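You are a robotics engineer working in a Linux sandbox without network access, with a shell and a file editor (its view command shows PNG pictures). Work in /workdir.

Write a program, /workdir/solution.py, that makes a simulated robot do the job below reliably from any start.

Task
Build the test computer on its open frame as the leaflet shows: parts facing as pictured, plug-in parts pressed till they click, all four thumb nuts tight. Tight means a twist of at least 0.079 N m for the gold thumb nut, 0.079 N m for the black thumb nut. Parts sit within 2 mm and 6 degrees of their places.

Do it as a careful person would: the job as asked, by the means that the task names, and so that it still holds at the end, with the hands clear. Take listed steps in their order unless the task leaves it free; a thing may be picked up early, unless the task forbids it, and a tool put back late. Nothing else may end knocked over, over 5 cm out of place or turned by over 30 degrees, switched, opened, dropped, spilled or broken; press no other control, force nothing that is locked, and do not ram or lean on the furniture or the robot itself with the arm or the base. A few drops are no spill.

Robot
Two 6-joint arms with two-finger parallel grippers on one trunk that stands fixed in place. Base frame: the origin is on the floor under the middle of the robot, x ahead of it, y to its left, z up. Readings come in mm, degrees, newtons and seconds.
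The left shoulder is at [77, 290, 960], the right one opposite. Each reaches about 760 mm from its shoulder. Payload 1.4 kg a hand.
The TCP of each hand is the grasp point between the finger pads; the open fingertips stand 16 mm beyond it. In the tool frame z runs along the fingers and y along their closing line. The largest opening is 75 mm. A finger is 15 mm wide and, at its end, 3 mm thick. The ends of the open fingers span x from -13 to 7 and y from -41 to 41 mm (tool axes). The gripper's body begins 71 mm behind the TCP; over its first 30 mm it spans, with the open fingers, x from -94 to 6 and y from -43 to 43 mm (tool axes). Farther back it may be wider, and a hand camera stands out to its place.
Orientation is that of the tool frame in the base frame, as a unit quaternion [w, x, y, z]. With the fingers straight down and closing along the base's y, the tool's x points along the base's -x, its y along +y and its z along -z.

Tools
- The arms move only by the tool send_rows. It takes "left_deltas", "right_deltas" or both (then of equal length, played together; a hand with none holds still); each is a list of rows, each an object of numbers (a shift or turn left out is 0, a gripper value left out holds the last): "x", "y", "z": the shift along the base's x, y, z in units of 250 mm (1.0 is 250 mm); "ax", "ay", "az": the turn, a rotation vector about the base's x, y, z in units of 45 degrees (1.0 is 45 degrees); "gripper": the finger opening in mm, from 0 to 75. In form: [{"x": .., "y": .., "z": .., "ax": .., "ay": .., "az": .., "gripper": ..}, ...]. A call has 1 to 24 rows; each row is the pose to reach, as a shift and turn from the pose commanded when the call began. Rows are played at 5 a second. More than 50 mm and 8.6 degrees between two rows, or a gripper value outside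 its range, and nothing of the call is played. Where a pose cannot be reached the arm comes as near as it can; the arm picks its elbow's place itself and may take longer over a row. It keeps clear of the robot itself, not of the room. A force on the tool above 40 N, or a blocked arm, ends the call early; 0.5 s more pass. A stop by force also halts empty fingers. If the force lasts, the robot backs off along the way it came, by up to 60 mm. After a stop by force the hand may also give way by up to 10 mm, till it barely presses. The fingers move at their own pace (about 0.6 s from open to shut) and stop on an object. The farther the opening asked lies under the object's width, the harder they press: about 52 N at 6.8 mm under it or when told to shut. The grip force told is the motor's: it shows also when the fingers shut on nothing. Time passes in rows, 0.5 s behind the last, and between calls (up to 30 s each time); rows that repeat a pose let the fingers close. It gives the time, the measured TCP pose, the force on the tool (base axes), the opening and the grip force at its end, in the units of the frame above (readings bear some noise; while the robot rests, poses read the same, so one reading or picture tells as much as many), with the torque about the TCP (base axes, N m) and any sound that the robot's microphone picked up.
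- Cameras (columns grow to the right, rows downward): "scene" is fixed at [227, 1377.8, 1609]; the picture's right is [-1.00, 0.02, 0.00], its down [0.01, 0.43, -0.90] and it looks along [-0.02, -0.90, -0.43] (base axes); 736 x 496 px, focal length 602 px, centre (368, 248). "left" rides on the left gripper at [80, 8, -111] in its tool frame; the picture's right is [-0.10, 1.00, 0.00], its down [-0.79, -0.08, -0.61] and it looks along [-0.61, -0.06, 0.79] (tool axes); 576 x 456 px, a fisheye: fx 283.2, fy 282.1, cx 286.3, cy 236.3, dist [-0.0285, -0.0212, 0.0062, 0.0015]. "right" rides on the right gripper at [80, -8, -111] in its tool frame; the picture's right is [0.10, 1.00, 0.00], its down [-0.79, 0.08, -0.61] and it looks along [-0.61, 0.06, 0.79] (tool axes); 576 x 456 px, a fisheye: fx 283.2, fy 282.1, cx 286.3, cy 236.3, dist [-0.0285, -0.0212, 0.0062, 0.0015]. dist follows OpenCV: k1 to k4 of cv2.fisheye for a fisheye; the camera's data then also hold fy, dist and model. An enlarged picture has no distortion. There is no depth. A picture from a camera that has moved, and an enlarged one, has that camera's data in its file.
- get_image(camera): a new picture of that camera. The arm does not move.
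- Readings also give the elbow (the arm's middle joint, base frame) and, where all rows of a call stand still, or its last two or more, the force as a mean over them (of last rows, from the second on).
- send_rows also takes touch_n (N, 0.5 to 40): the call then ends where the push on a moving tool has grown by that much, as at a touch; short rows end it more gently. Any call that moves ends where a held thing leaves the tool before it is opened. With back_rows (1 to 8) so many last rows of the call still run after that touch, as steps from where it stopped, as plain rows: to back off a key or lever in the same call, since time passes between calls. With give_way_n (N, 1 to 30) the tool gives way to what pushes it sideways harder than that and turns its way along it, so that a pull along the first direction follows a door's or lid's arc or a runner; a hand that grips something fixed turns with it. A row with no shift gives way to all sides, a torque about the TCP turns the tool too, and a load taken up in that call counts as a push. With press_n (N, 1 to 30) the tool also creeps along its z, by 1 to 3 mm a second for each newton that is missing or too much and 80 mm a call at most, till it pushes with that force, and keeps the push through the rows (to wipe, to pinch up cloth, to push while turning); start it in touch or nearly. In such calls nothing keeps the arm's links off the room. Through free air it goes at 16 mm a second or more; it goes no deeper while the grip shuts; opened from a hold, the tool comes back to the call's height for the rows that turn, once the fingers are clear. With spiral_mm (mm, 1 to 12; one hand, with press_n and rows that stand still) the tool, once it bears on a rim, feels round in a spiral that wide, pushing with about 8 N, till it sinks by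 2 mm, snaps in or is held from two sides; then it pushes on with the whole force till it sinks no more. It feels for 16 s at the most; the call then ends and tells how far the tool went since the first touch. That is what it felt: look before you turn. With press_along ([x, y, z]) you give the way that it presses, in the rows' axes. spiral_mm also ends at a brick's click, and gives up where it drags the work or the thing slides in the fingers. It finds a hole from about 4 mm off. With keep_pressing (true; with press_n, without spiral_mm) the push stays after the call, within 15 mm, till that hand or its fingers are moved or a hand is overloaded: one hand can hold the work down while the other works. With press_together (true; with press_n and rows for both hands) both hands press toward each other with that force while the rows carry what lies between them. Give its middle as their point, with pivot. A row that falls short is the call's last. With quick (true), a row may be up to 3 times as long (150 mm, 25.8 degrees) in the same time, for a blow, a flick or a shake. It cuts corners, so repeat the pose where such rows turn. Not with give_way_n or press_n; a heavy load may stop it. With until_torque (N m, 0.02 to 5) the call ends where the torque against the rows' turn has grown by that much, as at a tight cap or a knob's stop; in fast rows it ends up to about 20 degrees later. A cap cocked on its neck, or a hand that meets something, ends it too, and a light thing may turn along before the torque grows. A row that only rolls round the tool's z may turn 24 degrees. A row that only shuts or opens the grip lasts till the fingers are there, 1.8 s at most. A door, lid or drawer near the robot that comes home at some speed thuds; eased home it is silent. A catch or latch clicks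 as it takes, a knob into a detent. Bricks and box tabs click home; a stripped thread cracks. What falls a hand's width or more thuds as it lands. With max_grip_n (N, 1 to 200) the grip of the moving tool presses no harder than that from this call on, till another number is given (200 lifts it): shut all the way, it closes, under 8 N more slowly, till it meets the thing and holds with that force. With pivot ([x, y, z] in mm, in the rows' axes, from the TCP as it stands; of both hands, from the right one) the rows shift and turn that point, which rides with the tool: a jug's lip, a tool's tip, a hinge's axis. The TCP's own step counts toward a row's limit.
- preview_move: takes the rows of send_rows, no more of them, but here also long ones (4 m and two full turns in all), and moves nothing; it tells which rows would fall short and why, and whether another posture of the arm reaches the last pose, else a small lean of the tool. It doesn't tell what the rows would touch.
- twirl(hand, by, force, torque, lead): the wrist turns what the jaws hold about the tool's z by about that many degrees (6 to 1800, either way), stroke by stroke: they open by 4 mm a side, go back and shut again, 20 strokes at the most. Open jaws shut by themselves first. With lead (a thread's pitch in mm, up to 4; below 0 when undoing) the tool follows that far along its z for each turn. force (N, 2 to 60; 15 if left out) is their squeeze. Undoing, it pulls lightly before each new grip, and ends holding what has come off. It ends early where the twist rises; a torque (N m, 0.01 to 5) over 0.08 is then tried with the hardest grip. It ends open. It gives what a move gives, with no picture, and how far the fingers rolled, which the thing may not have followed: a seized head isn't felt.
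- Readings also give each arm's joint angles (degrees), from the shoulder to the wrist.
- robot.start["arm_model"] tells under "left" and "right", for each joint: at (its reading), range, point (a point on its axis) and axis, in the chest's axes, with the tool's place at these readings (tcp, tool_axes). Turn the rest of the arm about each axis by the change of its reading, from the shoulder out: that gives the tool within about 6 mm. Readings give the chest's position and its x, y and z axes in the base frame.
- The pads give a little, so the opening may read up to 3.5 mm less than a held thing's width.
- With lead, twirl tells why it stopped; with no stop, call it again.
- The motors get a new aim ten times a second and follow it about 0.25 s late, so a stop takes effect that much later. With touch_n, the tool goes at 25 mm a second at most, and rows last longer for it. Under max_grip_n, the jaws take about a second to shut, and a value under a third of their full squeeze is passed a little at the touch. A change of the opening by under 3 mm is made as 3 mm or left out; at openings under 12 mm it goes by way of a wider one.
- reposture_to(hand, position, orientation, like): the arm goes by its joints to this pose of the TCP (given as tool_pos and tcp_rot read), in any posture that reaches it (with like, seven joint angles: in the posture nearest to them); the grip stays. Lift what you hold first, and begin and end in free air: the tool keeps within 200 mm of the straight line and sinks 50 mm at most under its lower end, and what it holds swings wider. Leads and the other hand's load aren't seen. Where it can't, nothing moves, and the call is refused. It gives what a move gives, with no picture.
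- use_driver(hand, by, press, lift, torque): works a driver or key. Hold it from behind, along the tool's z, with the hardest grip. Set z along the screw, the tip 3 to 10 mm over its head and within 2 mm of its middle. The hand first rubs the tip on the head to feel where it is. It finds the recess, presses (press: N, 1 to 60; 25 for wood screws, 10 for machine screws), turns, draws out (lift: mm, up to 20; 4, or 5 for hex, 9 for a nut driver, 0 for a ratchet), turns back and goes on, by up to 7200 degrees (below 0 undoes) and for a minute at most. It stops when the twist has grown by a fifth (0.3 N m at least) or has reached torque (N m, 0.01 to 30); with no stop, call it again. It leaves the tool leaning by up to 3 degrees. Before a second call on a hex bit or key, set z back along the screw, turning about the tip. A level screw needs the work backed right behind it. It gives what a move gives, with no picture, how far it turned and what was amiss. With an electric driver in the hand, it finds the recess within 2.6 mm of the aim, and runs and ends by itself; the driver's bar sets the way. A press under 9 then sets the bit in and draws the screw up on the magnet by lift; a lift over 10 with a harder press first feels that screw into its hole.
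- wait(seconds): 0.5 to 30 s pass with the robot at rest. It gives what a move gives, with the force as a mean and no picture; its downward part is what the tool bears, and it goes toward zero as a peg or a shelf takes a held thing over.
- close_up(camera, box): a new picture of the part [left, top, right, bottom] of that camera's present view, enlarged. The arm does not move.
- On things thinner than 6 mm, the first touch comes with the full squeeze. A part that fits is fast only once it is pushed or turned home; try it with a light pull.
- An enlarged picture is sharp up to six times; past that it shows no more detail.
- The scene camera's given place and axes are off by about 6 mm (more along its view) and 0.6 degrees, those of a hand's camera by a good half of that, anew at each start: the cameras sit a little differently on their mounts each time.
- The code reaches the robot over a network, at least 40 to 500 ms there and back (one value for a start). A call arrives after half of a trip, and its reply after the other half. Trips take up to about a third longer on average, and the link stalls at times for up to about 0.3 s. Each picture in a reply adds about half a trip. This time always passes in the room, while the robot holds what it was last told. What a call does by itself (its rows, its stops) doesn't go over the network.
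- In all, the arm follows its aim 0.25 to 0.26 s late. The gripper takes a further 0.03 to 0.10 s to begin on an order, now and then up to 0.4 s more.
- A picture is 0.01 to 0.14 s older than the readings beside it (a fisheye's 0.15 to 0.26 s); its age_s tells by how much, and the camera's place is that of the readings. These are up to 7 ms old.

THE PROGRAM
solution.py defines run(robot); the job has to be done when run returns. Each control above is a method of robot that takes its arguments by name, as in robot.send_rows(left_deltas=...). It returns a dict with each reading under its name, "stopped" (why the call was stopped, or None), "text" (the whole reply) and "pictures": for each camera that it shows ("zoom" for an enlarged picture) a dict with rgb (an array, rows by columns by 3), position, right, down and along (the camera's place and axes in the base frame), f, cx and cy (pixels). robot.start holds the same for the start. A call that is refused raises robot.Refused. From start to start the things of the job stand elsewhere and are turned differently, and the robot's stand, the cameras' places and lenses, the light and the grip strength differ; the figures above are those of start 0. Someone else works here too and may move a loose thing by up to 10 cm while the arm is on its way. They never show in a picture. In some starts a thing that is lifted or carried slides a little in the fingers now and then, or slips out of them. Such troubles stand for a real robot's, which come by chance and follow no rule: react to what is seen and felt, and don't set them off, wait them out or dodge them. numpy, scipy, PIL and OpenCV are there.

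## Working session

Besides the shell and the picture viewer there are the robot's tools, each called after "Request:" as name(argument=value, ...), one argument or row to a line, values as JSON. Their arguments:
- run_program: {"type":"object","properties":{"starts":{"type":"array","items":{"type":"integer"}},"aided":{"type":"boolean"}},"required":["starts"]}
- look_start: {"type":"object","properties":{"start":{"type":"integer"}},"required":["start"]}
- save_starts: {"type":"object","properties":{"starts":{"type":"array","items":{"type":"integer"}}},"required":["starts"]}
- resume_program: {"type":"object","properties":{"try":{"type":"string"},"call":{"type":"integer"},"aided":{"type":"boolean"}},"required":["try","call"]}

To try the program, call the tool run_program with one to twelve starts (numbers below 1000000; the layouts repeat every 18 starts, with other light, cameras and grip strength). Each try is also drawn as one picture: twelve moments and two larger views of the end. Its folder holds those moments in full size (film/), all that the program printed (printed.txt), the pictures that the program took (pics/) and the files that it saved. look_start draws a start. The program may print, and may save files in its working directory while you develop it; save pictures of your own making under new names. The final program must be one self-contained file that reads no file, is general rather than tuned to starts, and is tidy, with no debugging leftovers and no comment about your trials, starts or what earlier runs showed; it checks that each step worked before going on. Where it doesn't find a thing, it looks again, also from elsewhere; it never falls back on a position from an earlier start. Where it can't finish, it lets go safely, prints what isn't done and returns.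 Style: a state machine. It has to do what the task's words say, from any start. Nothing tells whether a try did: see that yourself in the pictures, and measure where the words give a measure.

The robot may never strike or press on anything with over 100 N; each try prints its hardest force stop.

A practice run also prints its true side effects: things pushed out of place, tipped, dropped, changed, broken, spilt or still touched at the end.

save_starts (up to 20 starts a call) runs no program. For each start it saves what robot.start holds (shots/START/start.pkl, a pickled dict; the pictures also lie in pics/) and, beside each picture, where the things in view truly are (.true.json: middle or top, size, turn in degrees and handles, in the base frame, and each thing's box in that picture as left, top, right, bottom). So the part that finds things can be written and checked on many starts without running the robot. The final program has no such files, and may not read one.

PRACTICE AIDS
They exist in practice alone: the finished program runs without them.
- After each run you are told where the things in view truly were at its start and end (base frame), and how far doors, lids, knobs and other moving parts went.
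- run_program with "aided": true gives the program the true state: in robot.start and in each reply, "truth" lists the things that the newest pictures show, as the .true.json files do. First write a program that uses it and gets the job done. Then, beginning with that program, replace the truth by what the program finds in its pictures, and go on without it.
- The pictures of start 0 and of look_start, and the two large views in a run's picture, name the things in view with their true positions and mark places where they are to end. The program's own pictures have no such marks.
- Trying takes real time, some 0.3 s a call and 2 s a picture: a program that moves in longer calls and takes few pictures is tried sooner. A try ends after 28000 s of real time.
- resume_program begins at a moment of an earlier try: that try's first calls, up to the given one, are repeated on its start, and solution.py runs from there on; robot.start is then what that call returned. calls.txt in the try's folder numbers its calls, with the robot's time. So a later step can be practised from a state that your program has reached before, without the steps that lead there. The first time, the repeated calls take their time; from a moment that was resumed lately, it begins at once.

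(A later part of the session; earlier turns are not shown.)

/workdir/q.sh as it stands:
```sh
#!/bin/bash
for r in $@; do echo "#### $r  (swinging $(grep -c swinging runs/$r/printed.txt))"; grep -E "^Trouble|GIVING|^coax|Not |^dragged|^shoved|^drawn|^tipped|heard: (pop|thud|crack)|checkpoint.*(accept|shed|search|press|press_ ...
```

```bash
cd /workdir; ./q.sh 067_start129 | cut -c1-220 | uniq | head -70; grep -n "stroke" runs/067_start135/printed.txt | head -60 | cut -c1-140
```

```text
#### 067_start129  (swinging 12)
  Trouble in 'pick': the left arm was stopped: stopped in row 10 (left hand): the held thing left the tool
(2 searches) 
  drawn [-62.79 -16.82   0.  ] [-55.2  -18.02   1.72] (58.355928002716645, 1.4334783813925693) [ 9.3  2.8 -6.9] 8.3
  drawn [-43.3  25.    0. ] [-46.95  21.46   1.73] (51.518994402236885, 1.7066828282737823) [ 7.4 -5.7 -7.9] 8.3
  Trouble in 'deliver': the left arm was stopped: stopped in row 7 (left hand): the held thing left the tool
(3 searches) 
  Trouble in 'pick': the left arm was stopped: stopped in row 13 (left hand): the held thing left the tool
(2 searches) 244 accept mainboard t=488; 294 accept gold nut t=642; 365 accept gold nut t=851; 396 accept processor t=923; 431 accept contact frame t=1003; 460 accept heat sink t=1067; 511 accept black nut t=1215; 561 ac
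  Trouble in 'pick': the fingers do not get round the memory
779 press memory t=1824; 797 accept memory t=1866; 
  Trouble in 'pick': the fingers do not get round the memory
1010 press memory t=2340; 1028 accept memory t=2382; 1076 press cooler t=2504; 1091 accept cooler t=2541; 
  coax fan drag right -58.75 54.0 [   1.97 -112.14    0.  ] [ 375.   -280.    755.99]
  dragged [   1.97 -112.14    0.  ] [   4.65 -115.98    0.1 ] [-0.5  1.5  4.3]
  coax fan drag right -44.2 54.0 [ 24.82 -19.72   0.  ] [ 400.   -300.    756.17]
  dragged [ 24.82 -19.72   0.  ] [ 30.27 -20.95  -1.98] [-1.6  0.6  4.5]
  coax fan drag right -39.27 54.0 [20.31 -2.09  0.  ] [ 422.49 -300.34  755.29]
  dragged [20.31 -2.09  0.  ] [24.79 -1.11 -0.06] [-2.5  0.5  4.6]
  coax fan tip_up right 7.07 0.0 None [ 426.49 -251.03  744.  ]
  tipped [ 2.8  -7.6  -1.16] [ 0.3 -0.7  6.1]
  Trouble in 'deliver': the fan is caught on its way down
  !!!! GIVING UP fan
  coax button drag left -45.13 0.0 [-127.44    6.2     0.  ] [596.37 300.46 747.97]
  dragged [-127.44    6.2     0.  ] [-143.86    0.54  -13.03] [ 2.5 -1.   2.4]
(1 searches) 
  coax button drag left -48.29 0.0 [-83.45  -5.42   0.  ] [588.72 294.51 752.81]
  dragged [-83.45  -5.42   0.  ] [-88.66  -2.91 -17.03] [ 4.3  0.4 -0.1]
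(1 searches) 
  coax button drag left -40.11 0.0 [-35.33 -16.86   0.  ] [611.19 279.47 753.79]
  dragged [-35.33 -16.86   0.  ] [-42.61 -14.86 -18.12] [2.4 1.5 1.1]
(2 searches) 
  coax button drag left -41.19 0.0 [-35.75  -1.84   0.  ] [596.37 294.91 747.93]
  dragged [-35.75  -1.84   0.  ] [-29.13   6.34 -10.66] [3.2 0.4 1.4]
  coax button drag left -44.08 0.0 [ 22.7  -37.41   0.  ] [608.27 248.12 747.95]
  dragged [ 22.7  -37.41   0.  ] [ 18.88 -40.32  -1.09] [-1.8  1.7  2.7]
1581 accept button t=3769; 1616 press drive t=3870; 1630 accept drive t=3906; 1709 press card t=4113; 1729 accept card t=4157; 
  Not done: 1 of the plug-in parts sit in their sockets but were not heard to click home
  END calls 1730 t 4162.6 real 5977 cpu 571

236:strokes left -0.77 130
237:stroke True 130.0 0.93 0.15 12.6 [1.26 0.23 1.31] 
238:stroke True 200.0 0.69 0.05 12.8 [ 0.47  0.06 -1.14] 
239:stroke True 330.0 0.97 0.16 12.6 [0.96 0.33 2.31] 
240:stroke True 400.0 0.4 0.09 12.6 [ 0.77  1.82 -1.1 ] 
241:stroke True 530.0 0.67 0.09 12.8 [0.97 0.04 2.12] 
242:stroke True 660.0 0.22 -0.08 12.6 [1.08 0.34 1.87] 
243:stroke True 790.0 0.77 0.13 12.6 [1.07 0.33 1.73] 
244:stroke True 920.0 0.76 0.03 12.8 [1.17 0.04 1.65] 
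245:stroke True 1050.0 0.87 0.13 12.6 [0.75 0.05 1.2 ] 
246:stroke True 1120.0 1.12 0.12 12.6 [ 0.54  1.63 -1.07] 
276:strokes left -1.0 230
277:stroke True 230.0 0.22 -0.02 12.6 [-0.64 -0.82 -0.27] 
278:stroke True 460.0 0.59 0.04 12.6 [-0.65 -0.23 -0.77] 
279:stroke True 690.0 0.41 0.03 12.8 [-0.44 -0.72 -0.67] 
280:stroke True 920.0 0.54 0.02 12.6 [-0.36 -0.24 -0.47] 
281:stroke True 1150.0 0.3 -0.03 12.6 [-0.54 -0.91 -1.09] 
282:stroke True 1380.0 0.36 -0.01 12.8 [-0.64 -0.62 -1.14] 
283:stroke True 1610.0 0.74 -0.02 12.6 [-0.93 -1.6  -0.06] 
284:stroke True 1840.0 0.41 0.04 12.6 [-0.84 -0.71 -1.18] 
285:stroke True 2070.0 1.08 0.03 12.8 [-0.75 -0.71 -1.  ] 
286:stroke True 2300.0 1.66 0.2 12.8 [-0.38 -0.83 -0.51] 
287:stroke True 2370.0 1.54 0.15 12.8 [-0.03  0.27  0.11] 
399:strokes left -0.87 140
400:stroke True 140.0 0.83 0.07 12.6 [ 0.12 -0.39  0.32] 
401:stroke True 280.0 0.22 -0.0 12.6 [ 0.33 -0.87 -0.05] 
402:stroke True 420.0 0.68 0.02 12.8 [ 0.02 -1.19  0.81] 
403:stroke True 560.0 0.81 0.15 12.6 [ 0.22 -0.59  0.43] 
404:stroke True 630.0 0.92 0.04 12.8 [ 0.11  0.04 -2.37] 
405:stroke True 770.0 0.82 0.09 12.6 [ 0.22 -0.6   0.81] 
406:stroke True 910.0 0.36 -0.0 12.6 [ 0.23 -0.98  0.17] 
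407:stroke True 1050.0 0.9 0.06 12.8 [ 0.32 -0.38 -0.07] 
408:stroke True 1190.0 0.67 0.09 12.6 [ 0.02 -1.35 -0.78] 
409:stroke True 1330.0 0.65 0.13 12.6 [ 0.22 -0.57 -0.27] 
410:stroke True 1470.0 0.87 0.07 12.8 [ 0.02 -0.69  0.72] 
411:stroke True 1610.0 0.8 0.11 12.6 [ 0.11 -0.47 -0.18] 
412:stroke True 1750.0 0.44 -0.04 12.6 [ 0.33 -1.08  0.13] 
413:stroke True 1890.0 0.54 0.07 12.8 [ 0.02 -0.77  0.03] 
414:stroke True 2030.0 0.69 0.05 12.6 [ 0.12 -0.87 -0.07] 
415:stroke True 2170.0 1.36 0.15 12.6 [ 0.2   1.41 -0.92] 
416:stroke True 2240.0 1.15 0.2 12.6 [ 0.22 -0.36 -1.94] 
464:strokes left -1.0 230
465:stroke True 230.0 0.23 0.02 12.8 [-0.34 -0.55 -2.01] 
466:stroke True 460.0 0.06 -0.01 12.6 [-0.94 -1.04 -2.35] 
467:stroke True 690.0 0.35 0.04 12.6 [-1.04 -1.53 -2.75] 
468:stroke True 920.0 0.09 0.02 12.8 [-0.65 -1.05 -2.27] 
469:stroke True 1150.0 0.34 0.02 12.6 [-0.35 -1.05 -2.56] 
470:stroke True 1380.0 0.36 0.03 12.6 [-1.05 -1.35 -2.25] 
471:stroke True 1610.0 0.45 0.01 12.8 [-1.45 -1.65 -2.16] 
472:stroke True 1840.0 0.58 0.02 12.6 [-1.35 -1.66 -2.14] 
473:stroke True 2070.0 1.62 0.19 12.6 [-1.08 -1.37 -2.57] 
474:stroke True 2140.0 1.38 0.13 12.6 [-0.46 -1.16 -1.67] 
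```

```bash
cd /workdir; sed -n 1,420p src/i_skills.py
```

```text
# ---------------------------------------------------------------------- goals

class Seat:
    """Where a part belongs. rim: how far above it the part meets its socket. early: how far above it to let go.
    lee: how far toward the near side to come down, so as to pass a tall neighbour."""

    good_enough = 10.0

    def __init__(self, computer, name, local, rim, way="laid", early=0.0, lee=0.0):
        self.computer, self.name, self.local, self.rim, self.early, self.lee = computer, name, local, rim, early, lee
        self.screwed, self.plugged = way == "screwed", way == "plugged"
        self.forces = () if early else (6, 12, 18, 23, 27) if self.plugged else (5,)
        self.snug, self.fast, self.presses, self.hardest, self.turned, self.slant = False, False, 0, 0.0, 0.0, 0.0

    def poses(self, kind):
        count = 24 if kind.repeats > 4 else kind.repeats
        return np.array([self.computer.pose @ self.local @ pose(axes=rz(360 * k / count)) for k in range(count)])

    def align(self, thing):
        """Of the poses that count as seated, settles on the one that is most like a part's."""
        self.local = inverse(self.computer.pose) @ min(self.poses(thing.kind), key=lambda place: gap(place, thing.pose)[1])

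    def holds(self, across, low, high):
        """Whether a part has its foot in the socket and is not wedged, going by its sideways error and its least and greatest height."""
        return (across < 3.0 or across < 6.5 and low < self.rim - 2.5) and high < min(self.rim + 1.0, low + 7.0)

    def options(self, planner, thing, grasps):
        """The poses that count as seated, with the cost and finger room for each arm and grasp."""
        places = self.poses(thing.kind)
        released = np.array([raised(place, 3.5 if self.screwed else self.early) for place in places])
        relief = planner.scene.relief(thing, extra=[(thing.shape, released[0])])
        costs, rooms = planner.standing_costs(grasps, released, relief, 3.0, 2.0)
        if len(places) == 2:
            costs[1] += 4.0
        if self.screwed:
            turning = np.maximum.accumulate([np.roll(costs, steps, axis=0) for steps in range(7)])
            costs = np.minimum(turning[6], turning[3] + 8.0)
        for place, side, index in np.argwhere(np.isfinite(costs) & (len(self.forces) > 1)):
            arm, frame = planner.arms[side], grasps.frames[index]
            strength = arm.strength(arm.calibration.roughly(places[place] @ frame), inverse(frame)[:3, 3])
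            costs[place, side, index] += max(max(self.forces) - strength, 0.0) * (0.05 * min(self.rim, 10.0) + self.presses)
        return places, costs, rooms


class Aside:
    """Any free place on the bench outside a banned region."""

    good_enough = 40.0

    def __init__(self, banned):
        self.banned = banned

    def options(self, planner, thing, grasps):
        relief = planner.scene.relief(thing)
        places = planner.bench_places(thing.kind, relief, thing.kind.stands[0], self.banned)
        costs, rooms = planner.taking_costs(grasps, places, relief, relief)
        return places, costs + 6.0 * (places[:, 2, 2] < 0.9)[:, None, None], rooms


def seats(computer):
    """The leaflet's steps in their order."""
    def on_board(x, y, z):
        return pose(np.add(BOARD_ON_FRAME, (x, y, z)))

    x, y = CPU_AT
    steps = [("mainboard", on_board(0, 0, 0), 9.3),
             *(("gold nut", on_board(-HOLE_SPREAD, side * HOLE_SPREAD, 0), 7.7, "screwed", 8.5) for side in (1, -1)),
             ("processor", on_board(x, y, 3.3), 2.5),
             ("contact frame", on_board(x, y, 5.9), 13.7),
             ("heat sink", on_board(-13, 53, 1), 3.8, "plugged"),
             *(("black nut", on_board(x, y + side * STUD_SPREAD, 12.9), 6.7, "screwed", 6.5) for side in (1, -1)),
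             ("power module", on_board(-4, -76, 1), 9.9, "plugged"),
             *(("memory", on_board(slot, 0, 1), 5.9, "plugged") for slot in (-44, -63)),
             ("cooler", on_board(x, y, 7.6), 5.3, "plugged"),
             ("fan", on_board(x + CRADLE_AT[0], y, 7.6 + CRADLE_AT[2] + 40), 18.0, "plugged", 10.0, 6.0),
             ("button", pose((-62, -99, PLATE_TOP)), 5.2, "plugged"),
             ("drive", pose((35, -101, PLATE_TOP + 1)), 21.0, "plugged"),
             ("card", on_board(16, 76, 1), 9.3, "plugged")]
    return [Seat(computer, *step) for step in steps]


# --------------------------------------------------------------------- skills

OUTLOOKS = (((400, 430, 1000), 10, 5), ((400, 150, 1000), -20, 5), ((500, 130, 990), -25, 20), ((520, 380, 990), -15, 20))
NOOKS = (((370, 300, 950), 0, -12), ((600, 220, 935), -10, 30), ((370, 150, 945), -45, -8), ((570, 70, 935), -30, 30),
         ((400, 400, 945), 45, 0), ((600, 400, 935), 10, 30))


class Skills:
    """What the hands can do, each with a check that it worked."""

    def __init__(self, scene):
        self.scene, self.planner, self.arms = scene, Planner(scene), scene.arms

    # ---- moving and looking

    def other(self, arm):
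        return self.arms[arm is self.arms[0]]

    def travel(self, arm, q):
        arm.watching = False
        if self.scene.bench.local is None or not arm.oriented:
            arm.follow([q])
        else:
            arm.follow(self.planner.way(arm, q), 40.0 if arm.load is None else 30.0 if arm.load.shape.radius > 20 else 16.0)

    def go(self, arm, tool):
        self.travel(arm, within_range(arm.calibration.exact(tool)))

    def park(self, arm):
        if np.abs(arm.goal - arm.resting).max() > 1.0:
            self.travel(arm, arm.resting)

    def make_way(self, arm):
        """Sends the other arm out of the way."""
        self.park(self.other(arm))

    def look_from(self, arm, outlook, first=False):
        (x, y, z), yaw, pitch = outlook
        mirror = arm.chain.mirror
        self.make_way(arm)
        if self.scene.bench.local is not None:
            ground = self.scene.relief().maps[-1].take(Relief.cells(np.array([x, y * mirror])))
            z = max(z, ground + 45.0 + 2.0 * (0 if arm.load is None else arm.load.shape.radius))
        self.travel(arm, within_range(arm.chain.joints(pose((x, y * mirror, z), hand_axes(yaw * mirror, pitch)))))
        if arm.load is None and arm.opening < 70:
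            arm.grip(75)
        if not arm.oriented:
            self.scene.calibrate(arm)
        if first:
            self.scene.orient(arm)
        if arm.oriented:
            self.scene.scan(arm)

    def look_over(self, thing, swing):
        """Scans the surroundings of a thing, or of the place where it was lost, with the nearer hand."""
        point = thing.last[:3, 3] if thing.local is None else thing.middle
        arm = min(self.arms, key=lambda arm: norm((point - arm.chain.base)[:2]))
        way = (point - arm.chain.base) * (1, 1, 0)
        x, y, _ = arm.chain.base + unit(way) * np.clip(norm(way), 330, 500)
        yaw, pitch = math.degrees(math.atan2(way[1], way[0])) + swing, np.interp(norm(way), (420, 600), (5, 22))
        self.look_from(arm, ((max(x, 330), y * arm.chain.mirror, BENCH_TOP + 195), yaw * arm.chain.mirror, pitch))
        if thing.local is None:
            self.scene.look_back(arm, thing)

    def examine(self, fan, swing):
        """Looks the standing fan in the face."""
        for arm in sorted(self.arms, key=lambda arm: norm((fan.middle - arm.chain.base)[:2])):
            self.make_way(arm)
            path = self.planner.vantage(arm, fan, fan.middle, rz(swing) @ fan.pose[:3, 0])
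            if path is not None:
                arm.grip(75)
                arm.follow(path)
                view = self.scene.zoom(arm, apply(fan.pose, fan.shape.corners), 20.0)
                if not self.scene.measure(arm, view, fan, SETTLED, NUDGED, 0.38):
                    return fan.forget()
                return self.scene.turn_fan(view, fan)

    def get_clear(self, arm):
        """Brings a hand up out of whatever it was at, and finds out whether it still holds its load."""
        if arm.load is not None:
            arm.grip(0)
            if not arm.holds(arm.load.width):
                self.lose(arm)
        if arm.load is None and 3 < arm.opening < 70:
            arm.grip(arm.opening + 5)
        inward = unit((arm.chain.base - arm.tool[:3, 3]) * (1, 1, 0))
        for way in (UP, -arm.tool[:3, 2], unit(UP + inward)) if arm.tool[2, 3] < BENCH_TOP + 185 else ():
            with contextlib.suppress(Trouble):
                return arm.slide(shifted(arm.tool, 45.0 * way), 8.0)

    def lay_down(self, arm):
        """Leaves a held thing on a free place, if it can be, as it lies best."""
        move = self.planner.plan(arm.load, Aside(None))
        if move is None or move.action == "hand_over":
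            self.shed(arm)
        else:
            self.put_down(move)

    def shed(self, arm):
        """Lays down a load that may hang any way from the fingers, along an arc that folds it back."""
        radius, base, relief = arm.load.shape.radius, arm.chain.base, self.scene.relief()
        spots = [spot for share in (1.3, 0.8, 0.3) for spot in self.planner.free_spots(relief, share * radius)
                 if 300 < norm((spot - base)[:2]) < 460]
        if not spots:
            raise Trouble(f"there is no room to lay the {arm.load.name} down")
        way, length = unit((spots[0] - base) * (1, 1, 0)), min(2.0 * radius - 10.0, 120.0)
        start = pose(spots[0] + (TIP + 3.0) * UP - 0.5 * length * way, hand_axes(math.degrees(math.atan2(way[1], way[0])), 0))
        self.make_way(arm)
        self.withdraw(arm, max(BENCH_TOP + 150.0 + length - arm.tool[2, 3], 0.0))
        self.go(arm, raised(start, 140.0 + length))
        for height in np.linspace(length, 0, math.ceil(length / 10) + 1):
            aim = shifted(start, height * UP + math.sqrt(length ** 2 - height ** 2) * way)
            arm.slide(aim)
            if arm.tool[2, 3] > aim[2, 3] + 16.0:
                break
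        self.ease(arm)
        arm.grip(arm.load.width + 25.0)
        self.lose(arm)
        self.withdraw(arm, 60.0)

    # ---- taking and leaving

    def pick(self, move, thing):
        if self.take(move, thing):
            move.arm.slide(raised(move.arm.tool, 35.0), 8.0)
            self.check_hold(move.arm)

    def take(self, move, thing):
        """Takes hold of a thing, unless it turns out to lie otherwise than planned. Gives whether it did."""
        arm, scene = move.arm, self.scene
        self.make_way(arm)
        arm.grip(move.opening)
        self.go(arm, thing.pose @ move.grasp @ backed(STAND_OFF))
        if not self.find_again(arm, thing):
            return False
        grasp = one_grasp(thing.kind, move.grasp, move.width)
        costs, rooms = self.planner.standing_costs(grasp, scene.grounded(thing)[None], scene.relief(thing), steep=0.0)
        if not np.isfinite(costs[0, self.arms.index(arm), 0]):
            return False
        if abs(move.width + 2 * Relief.GAPS[rooms[0, 0]] - move.opening) > 1:
            arm.grip(move.width + 2 * Relief.GAPS[rooms[0, 0]])
        self.close_on(arm, thing, move.grasp, move.width)
        return True

    def headroom(self, thing, grasp):
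        """How far to raise a grasp so that the fingers are over the thing."""
        tips = apply(thing.pose @ grasp, (0, 0, TIP))
        return max(apply(thing.pose, thing.shape.corners)[:, 2].max() - tips[2] + 18.0, 35.0)

    def close_on(self, arm, thing, grasp, width):
        """Brings the open fingers round a thing and takes it."""
        before, near = (thing.pose @ grasp @ backed(distance) for distance in (32.0, 12.0))
        arm.follow(arm.line(arm.tool, before) + arm.line(before, near), 12.0)
        self.pinch(arm, thing, grasp, width, -10.0 * near[:3, 2])
        held = inverse(thing.pose) @ arm.tool
        square = turn(np.degrees(np.cross(held[:3, 1], grasp[:3, 1]))) if thing.kind.repeats <= 4 else np.eye(3)
        held = pose(held[:3, 3] + grasp[:3, 1] * ((grasp[:3, 3] - held[:3, 3]) @ grasp[:3, 1]), square @ held[:3, :3])
        thing.put(inverse(held), variances((1.1, 0.4, 1.0, 1.0, 1.5, 1.0)), arm)
        arm.load, thing.width = thing, width

    def pinch(self, arm, thing, grasp, width, back):
        depth, blocked = min(1.0, 0.06 * np.ptp(thing.shape.corners, axis=0).min() + 0.3), 0
        for attempt in range(7):
            arm.approach(thing.pose @ grasp, back)
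            if attempt == 0 and not (self.scene.look_at(arm, thing, STILL, SLIPPED if thing.hand else NUDGED) or self.hidden(arm, thing)):
                raise Trouble(f"the {thing.name} is not between the fingers")
            miss = (inverse(thing.pose @ grasp) @ arm.tool)[:3, 3]
            trace("close_on miss", miss)
            if np.all(np.abs(miss) < np.array([1.5, 1.5, depth]) * (1 + 0.15 * attempt)):
                break
            if miss[2] < -4.5:
                blocked += 1
                if blocked == 3:
                    raise Trouble(f"the fingers do not get round the {thing.name}")
                above = grasp @ backed(4.0 - miss[2])
                self.settle(arm, lambda: thing.pose @ above, back)
                self.scene.look_at(arm, thing, UNSURE if thing.hand else SETTLED)
        arm.grip(0)
        trace("gripped", arm.opening, width)
        if not arm.holds(width) or arm.opening > width + 2.5:
            arm.grip(width + 12)
            raise Trouble(f"the fingers shut to {arm.opening:.0f} mm on the {thing.name}")

    def check_hold(self, arm):
        thing = arm.load
        if not arm.holds(thing.width):
            raise Trouble(f"the {thing.name} slipped out of the fingers")

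    def lose(self, arm):
        self.scene.distrust(arm.load.middle)
        arm.load.forget()
        arm.load = None

    def let_go(self, arm, opening, spread=(1.0, 1.0, 1.0, 1.5, 1.5, 2.0)):
        thing, place = arm.load, arm.load.pose
        arm.grip(opening)
        thing.put(place, variances(spread))
        arm.load = None

    def put_down(self, move):
        arm, thing = move.arm, move.arm.load
        self.make_way(arm)
        self.go(arm, raised(move.place, 22.0) @ inverse(thing.local))
        self.check_hold(arm)
        self.scene.look_at(arm, thing, SLIDING, SLIPPED)
        arm.approach(raised(move.place, 4.0) @ inverse(thing.local), 10.0 * UP)
        arm.slide(raised(move.place, -2.5) @ inverse(thing.local), 2.5)
        self.ease(arm)
        self.let_go(arm, move.opening)
        thing.local = settled(thing.kind, thing.local, apply(move.place, thing.shape.corners)[:, 2].min())
        arm.slide(raised(arm.tool @ backed(STAND_OFF), 3.0), 8.0)

    def hand_over(self, move, thing):
        giver, taker, scene = thing.hand, move.arm, self.scene
        self.make_way(giver)
        self.go(giver, move.place @ inverse(thing.local))
        self.check_hold(giver)
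        scene.look_at(giver, thing, SLIDING, SLIPPED)
        taker.grip(move.opening)
        self.go(taker, thing.pose @ move.grasp @ backed(STAND_OFF))
        if not scene.look_at(taker, thing, UNSURE, SLIPPED):
            raise Trouble(f"the {taker.side} hand does not see the {thing.name} in the other one")
        width = thing.width
        self.close_on(taker, thing, move.grasp, move.width)
        giver.load = None
        taker.slide(taker.tool)
        giver.grip(width + 14)
        giver.slide(giver.tool @ backed(STAND_OFF), 10.0)
        self.park(giver)
        self.check_hold(taker)

    def draw(self, move):
        """Draws the frame along by one of its studs, taking some of its weight."""
        arm, scene, frame = move.arm, self.scene, self.scene.computer
        self.make_way(arm)
        self.go(arm, raised(frame.pose @ move.grasp, 35.0))
        if not scene.look_at(arm, frame, STANDING, NUDGED):
            frame.forget()
            raise Trouble("the frame is not where it was")
        arm.grip(move.opening)
        arm.slide(raised(frame.pose @ move.grasp, 12.0))
        self.pinch(arm, frame, move.grasp, move.width, 10.0 * UP)
        start, tips = arm.tool, (0, 0, TIP - 4)
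        with contextlib.suppress(Trouble):
            arm.haul(arm.line(start, shifted(start, move.shift)), 10.0 * unit(move.shift) + 8.0 * UP, tips)
        trace("drawn", move.shift, apply(arm.tool, tips) - apply(start, tips), gap(start, arm.tool), arm.force, arm.opening)
        arm.push(arm.tool, np.zeros(3), tips)
        shift = (apply(arm.tool, tips) - apply(start, tips)) * (1, 1, 0)
        stud = min(STUDS, key=lambda stud: norm(move.grasp[:2, 3] - stud))
        frame.put(towed(frame, apply(frame.pose, (*stud, 0)), shift)[-1], variances((6, 6, 0.2, 0.1, 0.1, 5)))
        arm.grip(move.opening)
        self.withdraw(arm, 60.0)
        arm.grip(75)
        if not scene.measure(arm, scene.picture(arm), frame):
            frame.forget()

    def drag(self, move, thing):
        """Slides a thing along under the fingertips."""
        arm, tips = move.arm, np.array([0.0, 0.0, TIP])
        self.make_way(arm)
        arm.grip(move.opening)
        self.go(arm, raised(thing.pose @ move.grasp, 30.0))
        if not self.find_again(arm, thing):
            return
        self.settle(arm, lambda: raised(thing.pose @ move.grasp, 4.0), 10.0 * UP)
        arm.slide(raised(thing.pose @ move.grasp, -1.0), 2.5)
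        force = min(4.0 if thing.shape.radius < 20 else 6.0, 0.47 * arm.strength(arm.posture.q, tips))
        arm.push(arm.tool, -force * UP, tips)
        start, end = arm.tool, move.place @ move.grasp
        end[2, 3] = start[2, 3]
        arm.haul(arm.line(start, end), force * (0.45 * unit(move.shift) - UP), tips)
        trace("dragged", move.shift, apply(arm.tool, tips) - apply(start, tips), arm.force)
        arm.push(arm.tool, np.zeros(3), tips)
        self.withdraw(arm, 45.0)
        thing.put(move.place, variances((8, 8, 1.0, 1.5, 1.5, 10)))
        if not self.scene.look_at(arm, thing, least=0.47):
            thing.forget()

    def shove(self, move, thing):
        """Pushes a thing along from the side with the shut fingertips."""
        arm, tips = move.arm, np.array([0.0, 0.0, TIP])
        self.make_way(arm)
        arm.grip(0)
        self.go(arm, raised(thing.pose @ move.grasp, self.headroom(thing, move.grasp)))
        if not self.find_again(arm, thing):
            return
        start = thing.pose @ move.grasp
        self.settle(arm, lambda: raised(start, 12.0), 10.0 * UP)
        arm.slide(start, 4.0)
        arm.haul(arm.line(start, shifted(start, move.shift)), 1.2 * unit(move.shift), tips)
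        trace("shoved", move.shift, apply(arm.tool, tips) - apply(start, tips), arm.force)
        arm.slide(shifted(arm.tool, -3.0 * unit(move.shift)), 3.0)
        self.withdraw(arm, self.headroom(thing, move.grasp) + 10.0)
        arm.grip(75)
        thing.put(move.place, variances((8, 8, 2.0, 3.0, 3.0, 10)))
        if not self.scene.look_at(arm, thing, least=0.5):
            thing.forget()

    def tip_up(self, move, thing):
        """Pushes the flat fan against a tray's edge and rolls it up on end over that edge."""
        arm, wall, tips = move.arm, move.place, np.array([0.0, 0.0, TIP])
        tools, forces = tipping_path(move.grasp)
        self.make_way(arm)
        arm.grip(move.opening)
        self.go(arm, raised(wall @ shifted(tools[0], (-22, 0, 0)), 40.0))
        if not self.find_again(arm, thing):
            return
        self.scene.turn_fan(self.scene.zoom(arm, apply(thing.pose, thing.shape.corners)), thing)
        outermost = apply(inverse(wall) @ thing.pose, thing.shape.corners)[:, 0].min()
        arm.approach(wall @ shifted(tools[0], (outermost + 76.0, 0, 0)), 25.0 * UP)
        tools, forces = wall @ tools, forces @ wall[:3, :3].T
        arm.haul(arm.line(arm.tool, tools[0]), 0.5 * forces[0], tips)
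        arm.push(tools[0], forces[0], tips)
        trace("against", (inverse(tools[0]) @ arm.tool)[:3, 3], arm.force)
        arm.haul([arm.calibration.exact(tool) for tool in tools], forces, tips)
        trace("tipped", (inverse(tools[-1]) @ arm.tool)[:3, 3], arm.force)
        arm.push(arm.tool, np.zeros(3), tips)
        self.withdraw(arm, 45.0)
        arm.grip(75)
        lying = max(SQUARE_TURNS, key=lambda axes: np.sum(axes * (inverse(wall) @ thing.pose)[:3, :3]))
        thing.put(wall @ pose((8.5, 0, 40), ry(90) @ lying), variances((3, 5, 2, 3, 5, 4), wall[:3, :3]))
        if not self.scene.look_at(arm, thing, least=0.47):
            thing.forget()

    def find_again(self, arm, thing):
        """Whether a thing on the bench still lies much as it did, as far as the camera can tell."""
        before, wobbly = thing.pose, self.scene.is_loose(thing) and (thing.shape.radius > 25 or thing.last is not None)
        if not (self.scene.look_at(arm, thing, SETTLED, NUDGED + TOPPLED * wobbly, 0.38) or self.hidden(arm, thing)):
            thing.forget()
            return False
        return gap(before, thing.pose)[0] < 15 and not (thing.shape.radius < 20 and self.scene.reconsider(arm, thing))

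    def hidden(self, arm, thing):
        arm.lens.eye = arm.eye
        return self.scene.exposure(arm.lens, thing) < 0.35

    def ease(self, arm):
```

```bash
cd /workdir; sed -n 420,790p src/i_skills.py
```

```text
    def ease(self, arm):
        arm.push(arm.tool, -2.0 * UP, apply(arm.load.local, arm.load.shape.middle), 3)

    def withdraw(self, arm, height=40.0):
        arm.slide(raised(arm.tool, height), 8.0)

    # ---- fitting

    def place(self, seat):
        return self.scene.computer.pose @ seat.local

    def miss(self, thing, seat):
        """The largest sideways error at the lower corners of a part, and their least and greatest height."""
        feet = thing.shape.feet.mean(0, keepdims=True) if thing.kind.repeats > 4 else thing.shape.feet
        errors = apply(inverse(self.place(seat)) @ thing.pose, feet) - feet
        return errors[np.hypot(errors[:, 0], errors[:, 1]).argmax(), :2], np.array([errors[:, 2].min(), errors[:, 2].max()])

    def sight_in(self, arm, thing, seat):
        """Measures a part and the computer in one picture, and again from the side if the other hand is watching."""
        scene, found, seen = self.scene, False, False
        for k, eye in enumerate([arm, self.other(arm)][:1 + self.other(arm).watching] + [arm]):
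            if eye is arm and k and found and seen:
                break
            points = apply(thing.pose, thing.shape.corners)
            points = np.vstack([points[points[:, 2] < points[:, 2].min() + 70], self.place(seat)[:3, 3]])
            wide = eye is arm and (thing.shape.radius > 100 or k and not found)
            view = scene.picture(eye) if wide else scene.zoom(eye, points, 22.0 + 12.0 * (eye is arm and k > 0))
            found |= scene.measure(eye, view, scene.computer, STANDING, NUDGED)
            changes = (STANDING, TOPPLED) if thing.hand is None else (SLIDING if eye is arm else UNSURE, SLIPPED)
            seen |= scene.measure(eye, view, thing, *changes)
        if not found:
            scene.computer.forget()
            raise Trouble("the computer is not where it was")
        return seen

    def call_witness(self, thing):
        """Has the idle hand come and watch a held part from the side."""
        arm = self.other(thing.hand)
        foot = apply(thing.pose, (*thing.shape.middle[:2], thing.shape.low[2] + 10.0))
        path = None if arm.watching else self.planner.vantage(arm, thing, foot, thing.hand.tool[:3, 1])
        trace("witness", path and path[-1])
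        if path is not None:
            if arm.opening < 70:
                arm.grip(75)
            arm.follow(path)
            arm.watching = True

    def watch(self, arm, thing, seat):
        self.check_hold(arm)
        if not self.sight_in(arm, thing, seat):
            raise Trouble(f"the {thing.name} is not seen in the fingers")

    def hover(self, arm, thing, seat):
        """Brings a held part just over its socket."""
        for attempt in range(4):
            arm.approach(raised(self.place(seat), seat.rim + 2.8) @ inverse(thing.local), 10.0 * UP)
            if attempt == 0:
                self.watch(arm, thing, seat)
            across, heights = self.miss(thing, seat)
            trace("hover", across, heights.min(), heights.max(), arm.goal - arm.posture.q)
            if heights.min() > seat.rim + 14.0:
                raise Trouble(f"the {thing.name} is caught on its way down")
            if norm(across) < 1.0 + 0.2 * attempt:
                return

    def lower(self, arm, thing, seat, height):
        """Aims a held part at a height over its place."""
        arm.slide(raised(self.place(seat), height) @ inverse(thing.local), 2.5)
        trace("lower", *self.miss(thing, seat), arm.force, arm.heard)

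    def bear_down(self, arm, thing, seat, force):
        """Presses a held part straight down where it stands."""
        arm.push(arm.tool, -force * UP, apply(thing.local, (0, 0, thing.shape.low[2])))
        trace("bear", force, *self.miss(thing, seat), arm.force, arm.heard)

    def inside(self, thing, seat):
        across, heights = self.miss(thing, seat)
        if seat.rim < 3.0:
            return norm(across) < 1.2 and heights.max() < seat.rim - 0.3
        return norm(across) < 2.2 and heights.max() < seat.rim - min(2.0, 0.35 * seat.rim)

    def carry_to(self, arm, thing, seat):
        """Brings a held part over its socket and looks at both. One that has landed on a neighbour is moved off it."""
        def over():
            return self.place(seat) @ pose((-seat.lee, 0, seat.rim + 16.0)) @ inverse(thing.local)

        self.make_way(arm)
        self.go(arm, over())
        self.check_hold(arm)
        if thing.width < 18 and thing.shape.radius > 25:
            self.call_witness(thing)
        self.watch(arm, thing, seat)
        if self.miss(thing, seat)[1].min() > seat.rim + 32.0:
            self.withdraw(arm, 10.0)
            arm.slide(raised(over(), (arm.tool - over())[2, 3]), 4.0)
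            arm.slide(over(), 6.0)
            self.watch(arm, thing, seat)

    def feel_in(self, arm, thing, seat, radius):
        """Lowers a held part into its socket, feeling round for it if it lands on the rim."""
        self.hover(arm, thing, seat)
        self.lower(arm, thing, seat, seat.rim - 3.0)
        if not self.inside(thing, seat):
            self.bear_down(arm, thing, seat, 4.0)
        if not self.inside(thing, seat):
            foot = apply(thing.local, (0, 0, thing.shape.low[2]))
            arm.stir(raised(self.place(seat), seat.rim - 1.0) @ inverse(thing.local), radius, 4.0, foot)
            trace("stir", *self.miss(thing, seat), arm.force, arm.heard)

    def look_in_touch(self, arm, thing, seat):
        self.call_witness(thing)
        arm.calibration.wander(20.0)
        self.watch(arm, thing, seat)
        arm.calibration.wander(20.0)
        trace("in touch", *self.miss(thing, seat))

    def insert(self, arm, thing, seat, radius):
        """One try at setting a held part into its socket and pressing it home. Gives whether it is in."""
        self.feel_in(arm, thing, seat, radius)
        if not self.inside(thing, seat) and not arm.clicked:
            self.look_in_touch(arm, thing, seat)
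        across, heights = self.miss(thing, seat)
        if self.inside(thing, seat):
            self.lower(arm, thing, seat, seat.early - 1.5)
        elif not (seat.plugged and norm(across) < 1.3 and heights.max() < seat.rim - 0.5):
            return arm.clicked
        self.press_home(arm, thing, seat)
        if heights.max() > seat.rim - 2.5 and seat.plugged and not (arm.clicked or seat.early):
            self.look_in_touch(arm, thing, seat)
            return self.inside(thing, seat)
        return True

    def press_home(self, arm, thing, seat):
        """Presses a held part ever harder, until it clicks or the arm has no more to give."""
        seat.hardest = arm.strength(arm.posture.q, thing.local[:3, 3])
        with contextlib.suppress(Trouble):
            for force in np.unique(np.minimum(seat.forces, seat.hardest)):
                if not arm.clicked:
                    self.bear_down(arm, thing, seat, force)
            self.ease(arm)

    def fit(self, move, seat):
        """Sets a held part into its place, presses it till it clicks if it is to, and lets go of it."""
        arm, thing = move.arm, move.arm.load
        self.carry_to(arm, thing, seat)
        arm.clicked = False
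        if not any(self.insert(arm, thing, seat, radius) for radius in (1.5, 2.0, 2.0, 2.5, 3.0)):
            raise Trouble(f"the {thing.name} does not go into its place")
        self.leave(move, seat)

    def refit(self, move, thing, seat):
        """Takes a new hold of a part that stands high in its socket, and presses it again."""
        if self.take(move, thing):
            move.arm.clicked = False
            self.lower(move.arm, thing, seat, -1.5)
            self.press_home(move.arm, thing, seat)
            self.leave(move, seat)

    def leave(self, move, seat):
        arm, thing = move.arm, move.arm.load
        self.let_go(arm, move.opening)
        self.retire(arm, thing, seat, self.headroom(thing, inverse(thing.pose) @ arm.tool))

    def retire(self, arm, thing, seat, height):
        """Draws a hand back from a part, which is fast if it has clicked and not popped out again."""
        seat.fast = seat.plugged and arm.clicked
        self.expect(thing, seat)
        self.withdraw(arm, height)
        seat.fast &= arm.clicked

    def expect(self, thing, seat):
        """Takes a part that has been let go of to stand in its socket, where one with a narrow foot may lean."""
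        height, feet = 0.3 * seat.rim * (seat.plugged and not seat.fast), thing.shape.feet
        leaning = np.clip(140.0 / np.ptp(feet, axis=0)[1::-1], 1.0, 1.0 if seat.fast else 4.0)
        about_foot = lever(shifted(self.place(seat), self.place(seat)[:3, :3] @ feet.mean(0)), apply(self.place(seat), thing.shape.middle))
        doubt = about_foot @ variances((0.4, 0.4, 1.0 + 0.5 * height, *leaning, 0.7)) @ about_foot.T
        thing.put_on(self.scene.computer, raised(seat.local, height), doubt)

    def press(self, thing, seat):
        """Sets a part that stands in its socket upright under the fingertips, and presses it until it clicks."""
        arm, touch, opening, point = self.planner.prod(thing, self.place(seat), seat.presses)

        def leaning():
            return shifted(self.place(seat) @ touch, apply(thing.pose - self.place(seat), point))

        self.make_way(arm)
        self.go(arm, raised(leaning(), 25.0))
        self.sight_in(arm, thing, seat)
        across, heights = self.miss(thing, seat)
        if not seat.holds(norm(across), *heights):
            return arm
        arm.grip(opening)
        upright, tips, way = self.place(seat) @ touch, apply(inverse(touch), point), -unit(self.place(seat)[:3, :3] @ point)
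        self.settle(arm, lambda: raised(leaning(), 3.0), 8.0 * UP)
        arm.clicked = False
        arm.slide(raised(leaning(), -1.0), 2.5)
        with contextlib.suppress(Trouble):
            arm.push(arm.tool, -5.0 * UP, tips)
            arm.haul(arm.line(arm.tool, raised(upright, (arm.tool - upright)[2, 3])), 5.0 * way, tips)
        with contextlib.suppress(Trouble):
            self.force_home(arm, thing, seat, upright, tips, way)
        arm.push(arm.tool, np.zeros(3), tips, 3)
        self.retire(arm, thing, seat, 25.0)
        return arm

    def force_home(self, arm, thing, seat, upright, tips, way):
        """Pushes ever harder with the fingertips until there is a click. If the part leans away, the next try allows for that."""
        axes, narrow = self.place(seat)[:3, :3], np.ptp(thing.shape.feet, axis=0)[:2].argmin()
        across, along = axes[:, narrow], axes[:, 1 - narrow]
        way = way + seat.slant * across

        def drift():
            return (arm.tool - upright)[:3, 3] @ across

        def righted():
            roll = turn_of(arm.tool[:3, :3] @ upright[:3, :3].T) @ along
            return shifted(turned_about(arm.tool, arm.tool[:3, 3], turn(-roll * along)), -drift() * across)

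        with contextlib.suppress(Trouble):
            for force in np.unique(np.minimum((14, 21, 27, 31, 35), arm.strength(arm.posture.q, tips, way))):
                arm.push(righted(), force * way, tips)
                trace("press", force, drift(), (arm.tool - upright)[:3, 3], turn_of(arm.tool @ inverse(upright)), arm.force, arm.heard)
                if arm.clicked or abs(drift()) > 5.0 + 0.12 * force + seat.presses:
                    seat.slant -= 0.05 * np.sign(drift())
                    return
        if not arm.clicked:
            arm.thrust(righted(), min(44.0 + 6.0 * seat.presses, 58.0) * (way + (0, 0, 0.06, -0.06)[seat.presses % 4] * along), tips)

    def settle(self, arm, target, back):
        """Comes to a pose again and again until the hand is close to it."""
        for attempt in range(4):
            arm.approach(target(), back)
            if norm((arm.tool - target())[:2, 3]) < 1.2 + 0.3 * attempt:
                return

    # ---- thumb nuts

    def orbit(self, arm, tool, middle, relief, elbow=LEAST_BEND):
        """How far a hand can go round a vertical axis from a pose: clockwise (below zero) and the other way."""
        angles = np.arange(-240, 241, 10)
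        tools = np.array([turned_about(tool, middle, rz(angle)) for angle in angles])
        q = arm.calibration.roughly(tools)
        free = (leeway(q) > 3) & np.isfinite(self.planner.reach_costs(arm, tools, relief)) & (q[:, 2] > elbow)
        free &= (relief.room(tools, np.full(len(tools), 15.0)) >= 0) & (np.abs(q[:, 5] - q[24, 5]) < np.abs(angles) + 60)
        return angles[(angles <= 0) & ~free].max(initial=-250) + 10, angles[(angles >= 0) & ~free].min(initial=250) - 10

    def start_nut(self, arm, thing, seat):
        """Gets a held nut onto its stud and turns it until it holds against a light pull."""
        for radius in (1.5, 2.0, 2.0, 2.5, 3.0):
            self.feel_in(arm, thing, seat, radius)
            start, middle = arm.tool, thing.pose[:3, 3]
            angle = np.clip(self.orbit(arm, raised(start, 6.0), middle, self.scene.relief())[0], -120, -40)
            arm.spin(start, angle, 7.0, -4.0 * UP, middle)
            low = self.miss(thing, seat)[1].max()
            arm.push(arm.tool, 6.5 * UP, np.zeros(3))
            high = self.miss(thing, seat)[1].max()
            trace("start nut", angle, low, high, arm.force, arm.opening)
            self.check_hold(arm)
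            if high < low + 4.5:
                return
            self.withdraw(arm, 12.0)
            arm.spin(arm.tool, -angle, 12.0)
        raise Trouble(f"the {thing.name} does not catch its thread")

    def strokes(self, arm, thing, seat):
        """The worth of the handiest stroke round a nut's place, the hand's pose at its end and its angle."""
        middle, relief, options = self.place(seat)[:3, 3], self.scene.relief(thing), []
        way = middle - arm.chain.base
        for pitch, swing in itertools.product((0, 10, 20, 30, 40), (0, 45, -45)):
            axes = hand_axes(math.degrees(math.atan2(way[1], way[0])) + swing, pitch)
            tool = pose(middle + UP * (seat.early + 3.0 + 0.4 * (pitch > 0)) - axes @ (0.1 * pitch, 0.0, TIP - 3.0), axes)
            first, last = self.orbit(arm, tool, middle, relief, 38)
            options.append((last - first - 1.5 * pitch - 200 * (last - first < 40), turned_about(tool, middle, rz(first)), last - first))
        return max(options, key=lambda option: option[0])

    def fasten(self, move, seat):
        """Starts a held nut on its stud and lets go of it."""
        arm, thing = move.arm, move.arm.load
        self.carry_to(arm, thing, seat)
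        seat.snug, seat.turned = False, 0.0
        self.start_nut(arm, thing, seat)
        self.ease(arm)
        self.let_go(arm, 21.0)
        self.withdraw(arm, 18.0)

    def tighten(self, thing, seat):
        """Turns a started nut stroke by stroke until the wrist feels it tight, and once more in a short stroke."""
        def worth(option):
            return option[1] + 90 * (gap(option[0].tool, thing.pose)[0] < 60)

        thing.put_on(self.scene.computer, raised(seat.local, 3.0), variances((0.3, 0.3, 2.0, 0.5, 0.5, 1.0)))
        arm, _, end, angle = max(((arm, *self.strokes(arm, thing, seat)) for arm in self.arms), key=worth)
        trace("strokes", arm.side, end[2, 2], angle)
        if angle < 30:
            raise Trouble(f"no hand can go round the {thing.name}")
        end = self.stand_round(arm, thing, seat, end)
        middle = self.place(seat)[:3, 3]
        for _ in range(math.ceil(3400 / angle)):
            stroke, snug = min(angle, 70) if seat.snug else angle, seat.snug
            arm.spin(end, stroke, 22.0, middle=middle, opening=21.0)
            seat.turned, held = seat.turned + stroke, False
            with contextlib.suppress(Trouble):
                arm.spin(turned_about(end, middle, rz(stroke)), -stroke, 18.0, middle=middle, opening=0.0)
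                held = arm.holds(thing.width)
            lag, torque = arm.chain.mirror * (arm.posture.q[5] - arm.aim[5]), -arm.moment @ arm.tool[:3, 2]
            trace("stroke", held, seat.turned, lag, torque, arm.opening, (arm.tool - end)[:3, 3], arm.heard)
            seat.snug = lag > 1.15 or lag > 0.8 and torque > 0.1 if held else seat.turned > 1700
            if snug and seat.snug:
                seat.fast = True
                arm.grip(21.0)
                self.expect(thing, seat)
                self.withdraw(arm, 25.0)
                return arm
            if not held:
                arm.grip(21.0)
                raise Trouble(f"the fingers have slipped off the {thing.name}")
        raise Trouble(f"the {thing.name} does not get tight")

    def stand_round(self, arm, thing, seat, tool):
        """Brings the open fingers round a nut on its stud."""
        local = inverse(self.place(seat)) @ tool
        if gap(arm.tool, thing.pose)[0] < 60 and not seat.turned:
            arm.follow([arm.calibration.exact(raised(tool, 18.0))])
        else:
            self.make_way(arm)
            self.go(arm, raised(tool, 30.0))
            if not self.sight_in(arm, thing, seat):
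                seat.snug = False
                thing.forget()
                raise Trouble(f"the {thing.name} has left its stud")
        tool = self.place(seat) @ local
        if abs(arm.opening - 21.0) > 3:
            arm.grip(21.0)
        arm.approach(raised(tool, 9.0), 9.0 * UP)
        arm.slide(tool, 3.0)
        return tool

    def inspect(self, arm, thing, seat):
        """Looks at a part that has been let go of. Gives its sideways error and its least and greatest height over its place."""
        arm.grip(75)
        if not self.sight_in(arm, thing, seat):
            return np.inf, np.inf, np.inf
        across, heights = self.miss(thing, seat)
        trace("inspect", across, heights.min(), heights.max())
        return norm(across), *heights

    def join(self, thing, seat):
        """Makes a fitted part one with the computer."""
        self.scene.fitted[seat] = thing
        self.scene.things.remove(thing)
        thing.local = None
        self.reshape()

    def reshape(self):
        scene = self.scene
        parts = [(thing.shape, seat.local) for seat, thing in scene.fitted.items()]
        scene.computer.shape = joined([(scene.kinds["frame"].shape, pose()), *parts])
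        scene.computer.kind = Kind(scene.computer.shape, GREEN, 0.0, rests=[pose()])

    def press_again(self, seat):
        """Presses a part that has been fitted once more."""
        thing, seat.fast = self.scene.fitted.pop(seat), False
        self.scene.things.append(thing)
        self.reshape()
        self.expect(thing, seat)
        try:
            self.press(thing, seat)
        finally:
            self.join(thing, seat)
```

```bash
cd /workdir; sed -n 225,262p runs/067_start135/printed.txt | cut -c1-200
```

```text
078 meas frame         ok  q0.62 s0.62 c0.61 n561 su0.5 tw[ 0.4 -0.5  0.5 -0.1 -0.1  0.1] @[486.4  78.2 740.5]
079 meas gold nut      ok  q0.64 s0.65 c0.63 n168 su0.7 tw[-0.1  0.1 -0.1 -0.4  0.9 -0. ] @[589.6 151.5 787.9]
swinging [-0.   -0.21  0.43 -0.34  0.03  0.03]
080 meas frame         ok  q0.64 s0.65 c0.63 n505 su0.4 tw[-0.1  0.1 -0.  -0.   0.   0. ] @[485.9  78.7 740. ]
081 meas gold nut      ok  q0.61 s0.58 c0.65 n210 su0.3 tw[-0.2 -0.1  0.2 -0.   0.1 -0. ] @[589.6 149.5 774.5]
hover [ 0.29 -0.32] 12.67 12.67 [ 0.1   0.34 -0.2   0.09  0.2   0.08]
lower [ 0.5  -1.68] [8.2 8.2] [0.4 0.  0.7] 
bear 4.0 [-1.16 -0.81] [6.32 6.32] [0.2 0.1 5.1] 
stir [-0.44  0.76] [3.79 3.79] [ 2.  -0.8  4.4] 
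start nut -110 3.98 6.7 [ 2.  -0.6 -3.1] 12.6
== checkpoint 251 tighten gold nut t=447 real=779
strokes left -0.77 130
stroke True 130.0 0.93 0.15 12.6 [1.26 0.23 1.31] 
stroke True 200.0 0.69 0.05 12.8 [ 0.47  0.06 -1.14] 
stroke True 330.0 0.97 0.16 12.6 [0.96 0.33 2.31] 
stroke True 400.0 0.4 0.09 12.6 [ 0.77  1.82 -1.1 ] 
stroke True 530.0 0.67 0.09 12.8 [0.97 0.04 2.12] 
stroke True 660.0 0.22 -0.08 12.6 [1.08 0.34 1.87] 
stroke True 790.0 0.77 0.13 12.6 [1.07 0.33 1.73] 
stroke True 920.0 0.76 0.03 12.8 [1.17 0.04 1.65] 
stroke True 1050.0 0.87 0.13 12.6 [0.75 0.05 1.2 ] 
stroke True 1120.0 1.12 0.12 12.6 [ 0.54  1.63 -1.07] 
== checkpoint 276 check gold nut t=515 real=877
swinging [-0.1   0.62 -1.18  0.61 -0.16 -0.05]
082 meas frame         ok  q0.53 s0.46 c0.62 n407 su2.1 tw[ 2.4 -0.1  1.2 -0.3 -0.1  0.3] @[488.5  78.4 741.2]
083 meas gold nut      ok  q0.62 s0.58 c0.66 n293 su1.8 tw[-0.4  2.1  2.6  0.6 -0.3  0. ] @[589.3 151.9 764.2]
inspect [-0.24  0.23] 1.25 1.25
== checkpoint 279 accept gold nut t=516 real=882
choose gold nut pick left 3.56 26.9 [ 0.15 -0.21 -0.97] [394.78 -72.72 740.03]
== checkpoint 279 pick gold nut t=516 real=883
084 meas gold nut      ok  q0.68 s0.68 c0.68 n312 su2.1 tw[ 3.5  1.4  0.4  0.2 -0.   0.3] @[398.3 -71.3 740.4]
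hole gold nut 14.85 1.0015225 0.78
085 meas gold nut      ok  q0.62 s0.60 c0.64 n414 su1.2 tw[-0.4 -0.5  0.4 -0.1  0.1 -0.1] @[395.5 -72.6 740.4]
close_on miss [-3.6   0.78 -2.28]
close_on miss [-3.67  0.02 -2.21]
close_on miss [-0.87 -0.21 -1.51]
close_on miss [ 0.74 -0.4   0.46]
gripped 12.8 13.5
```

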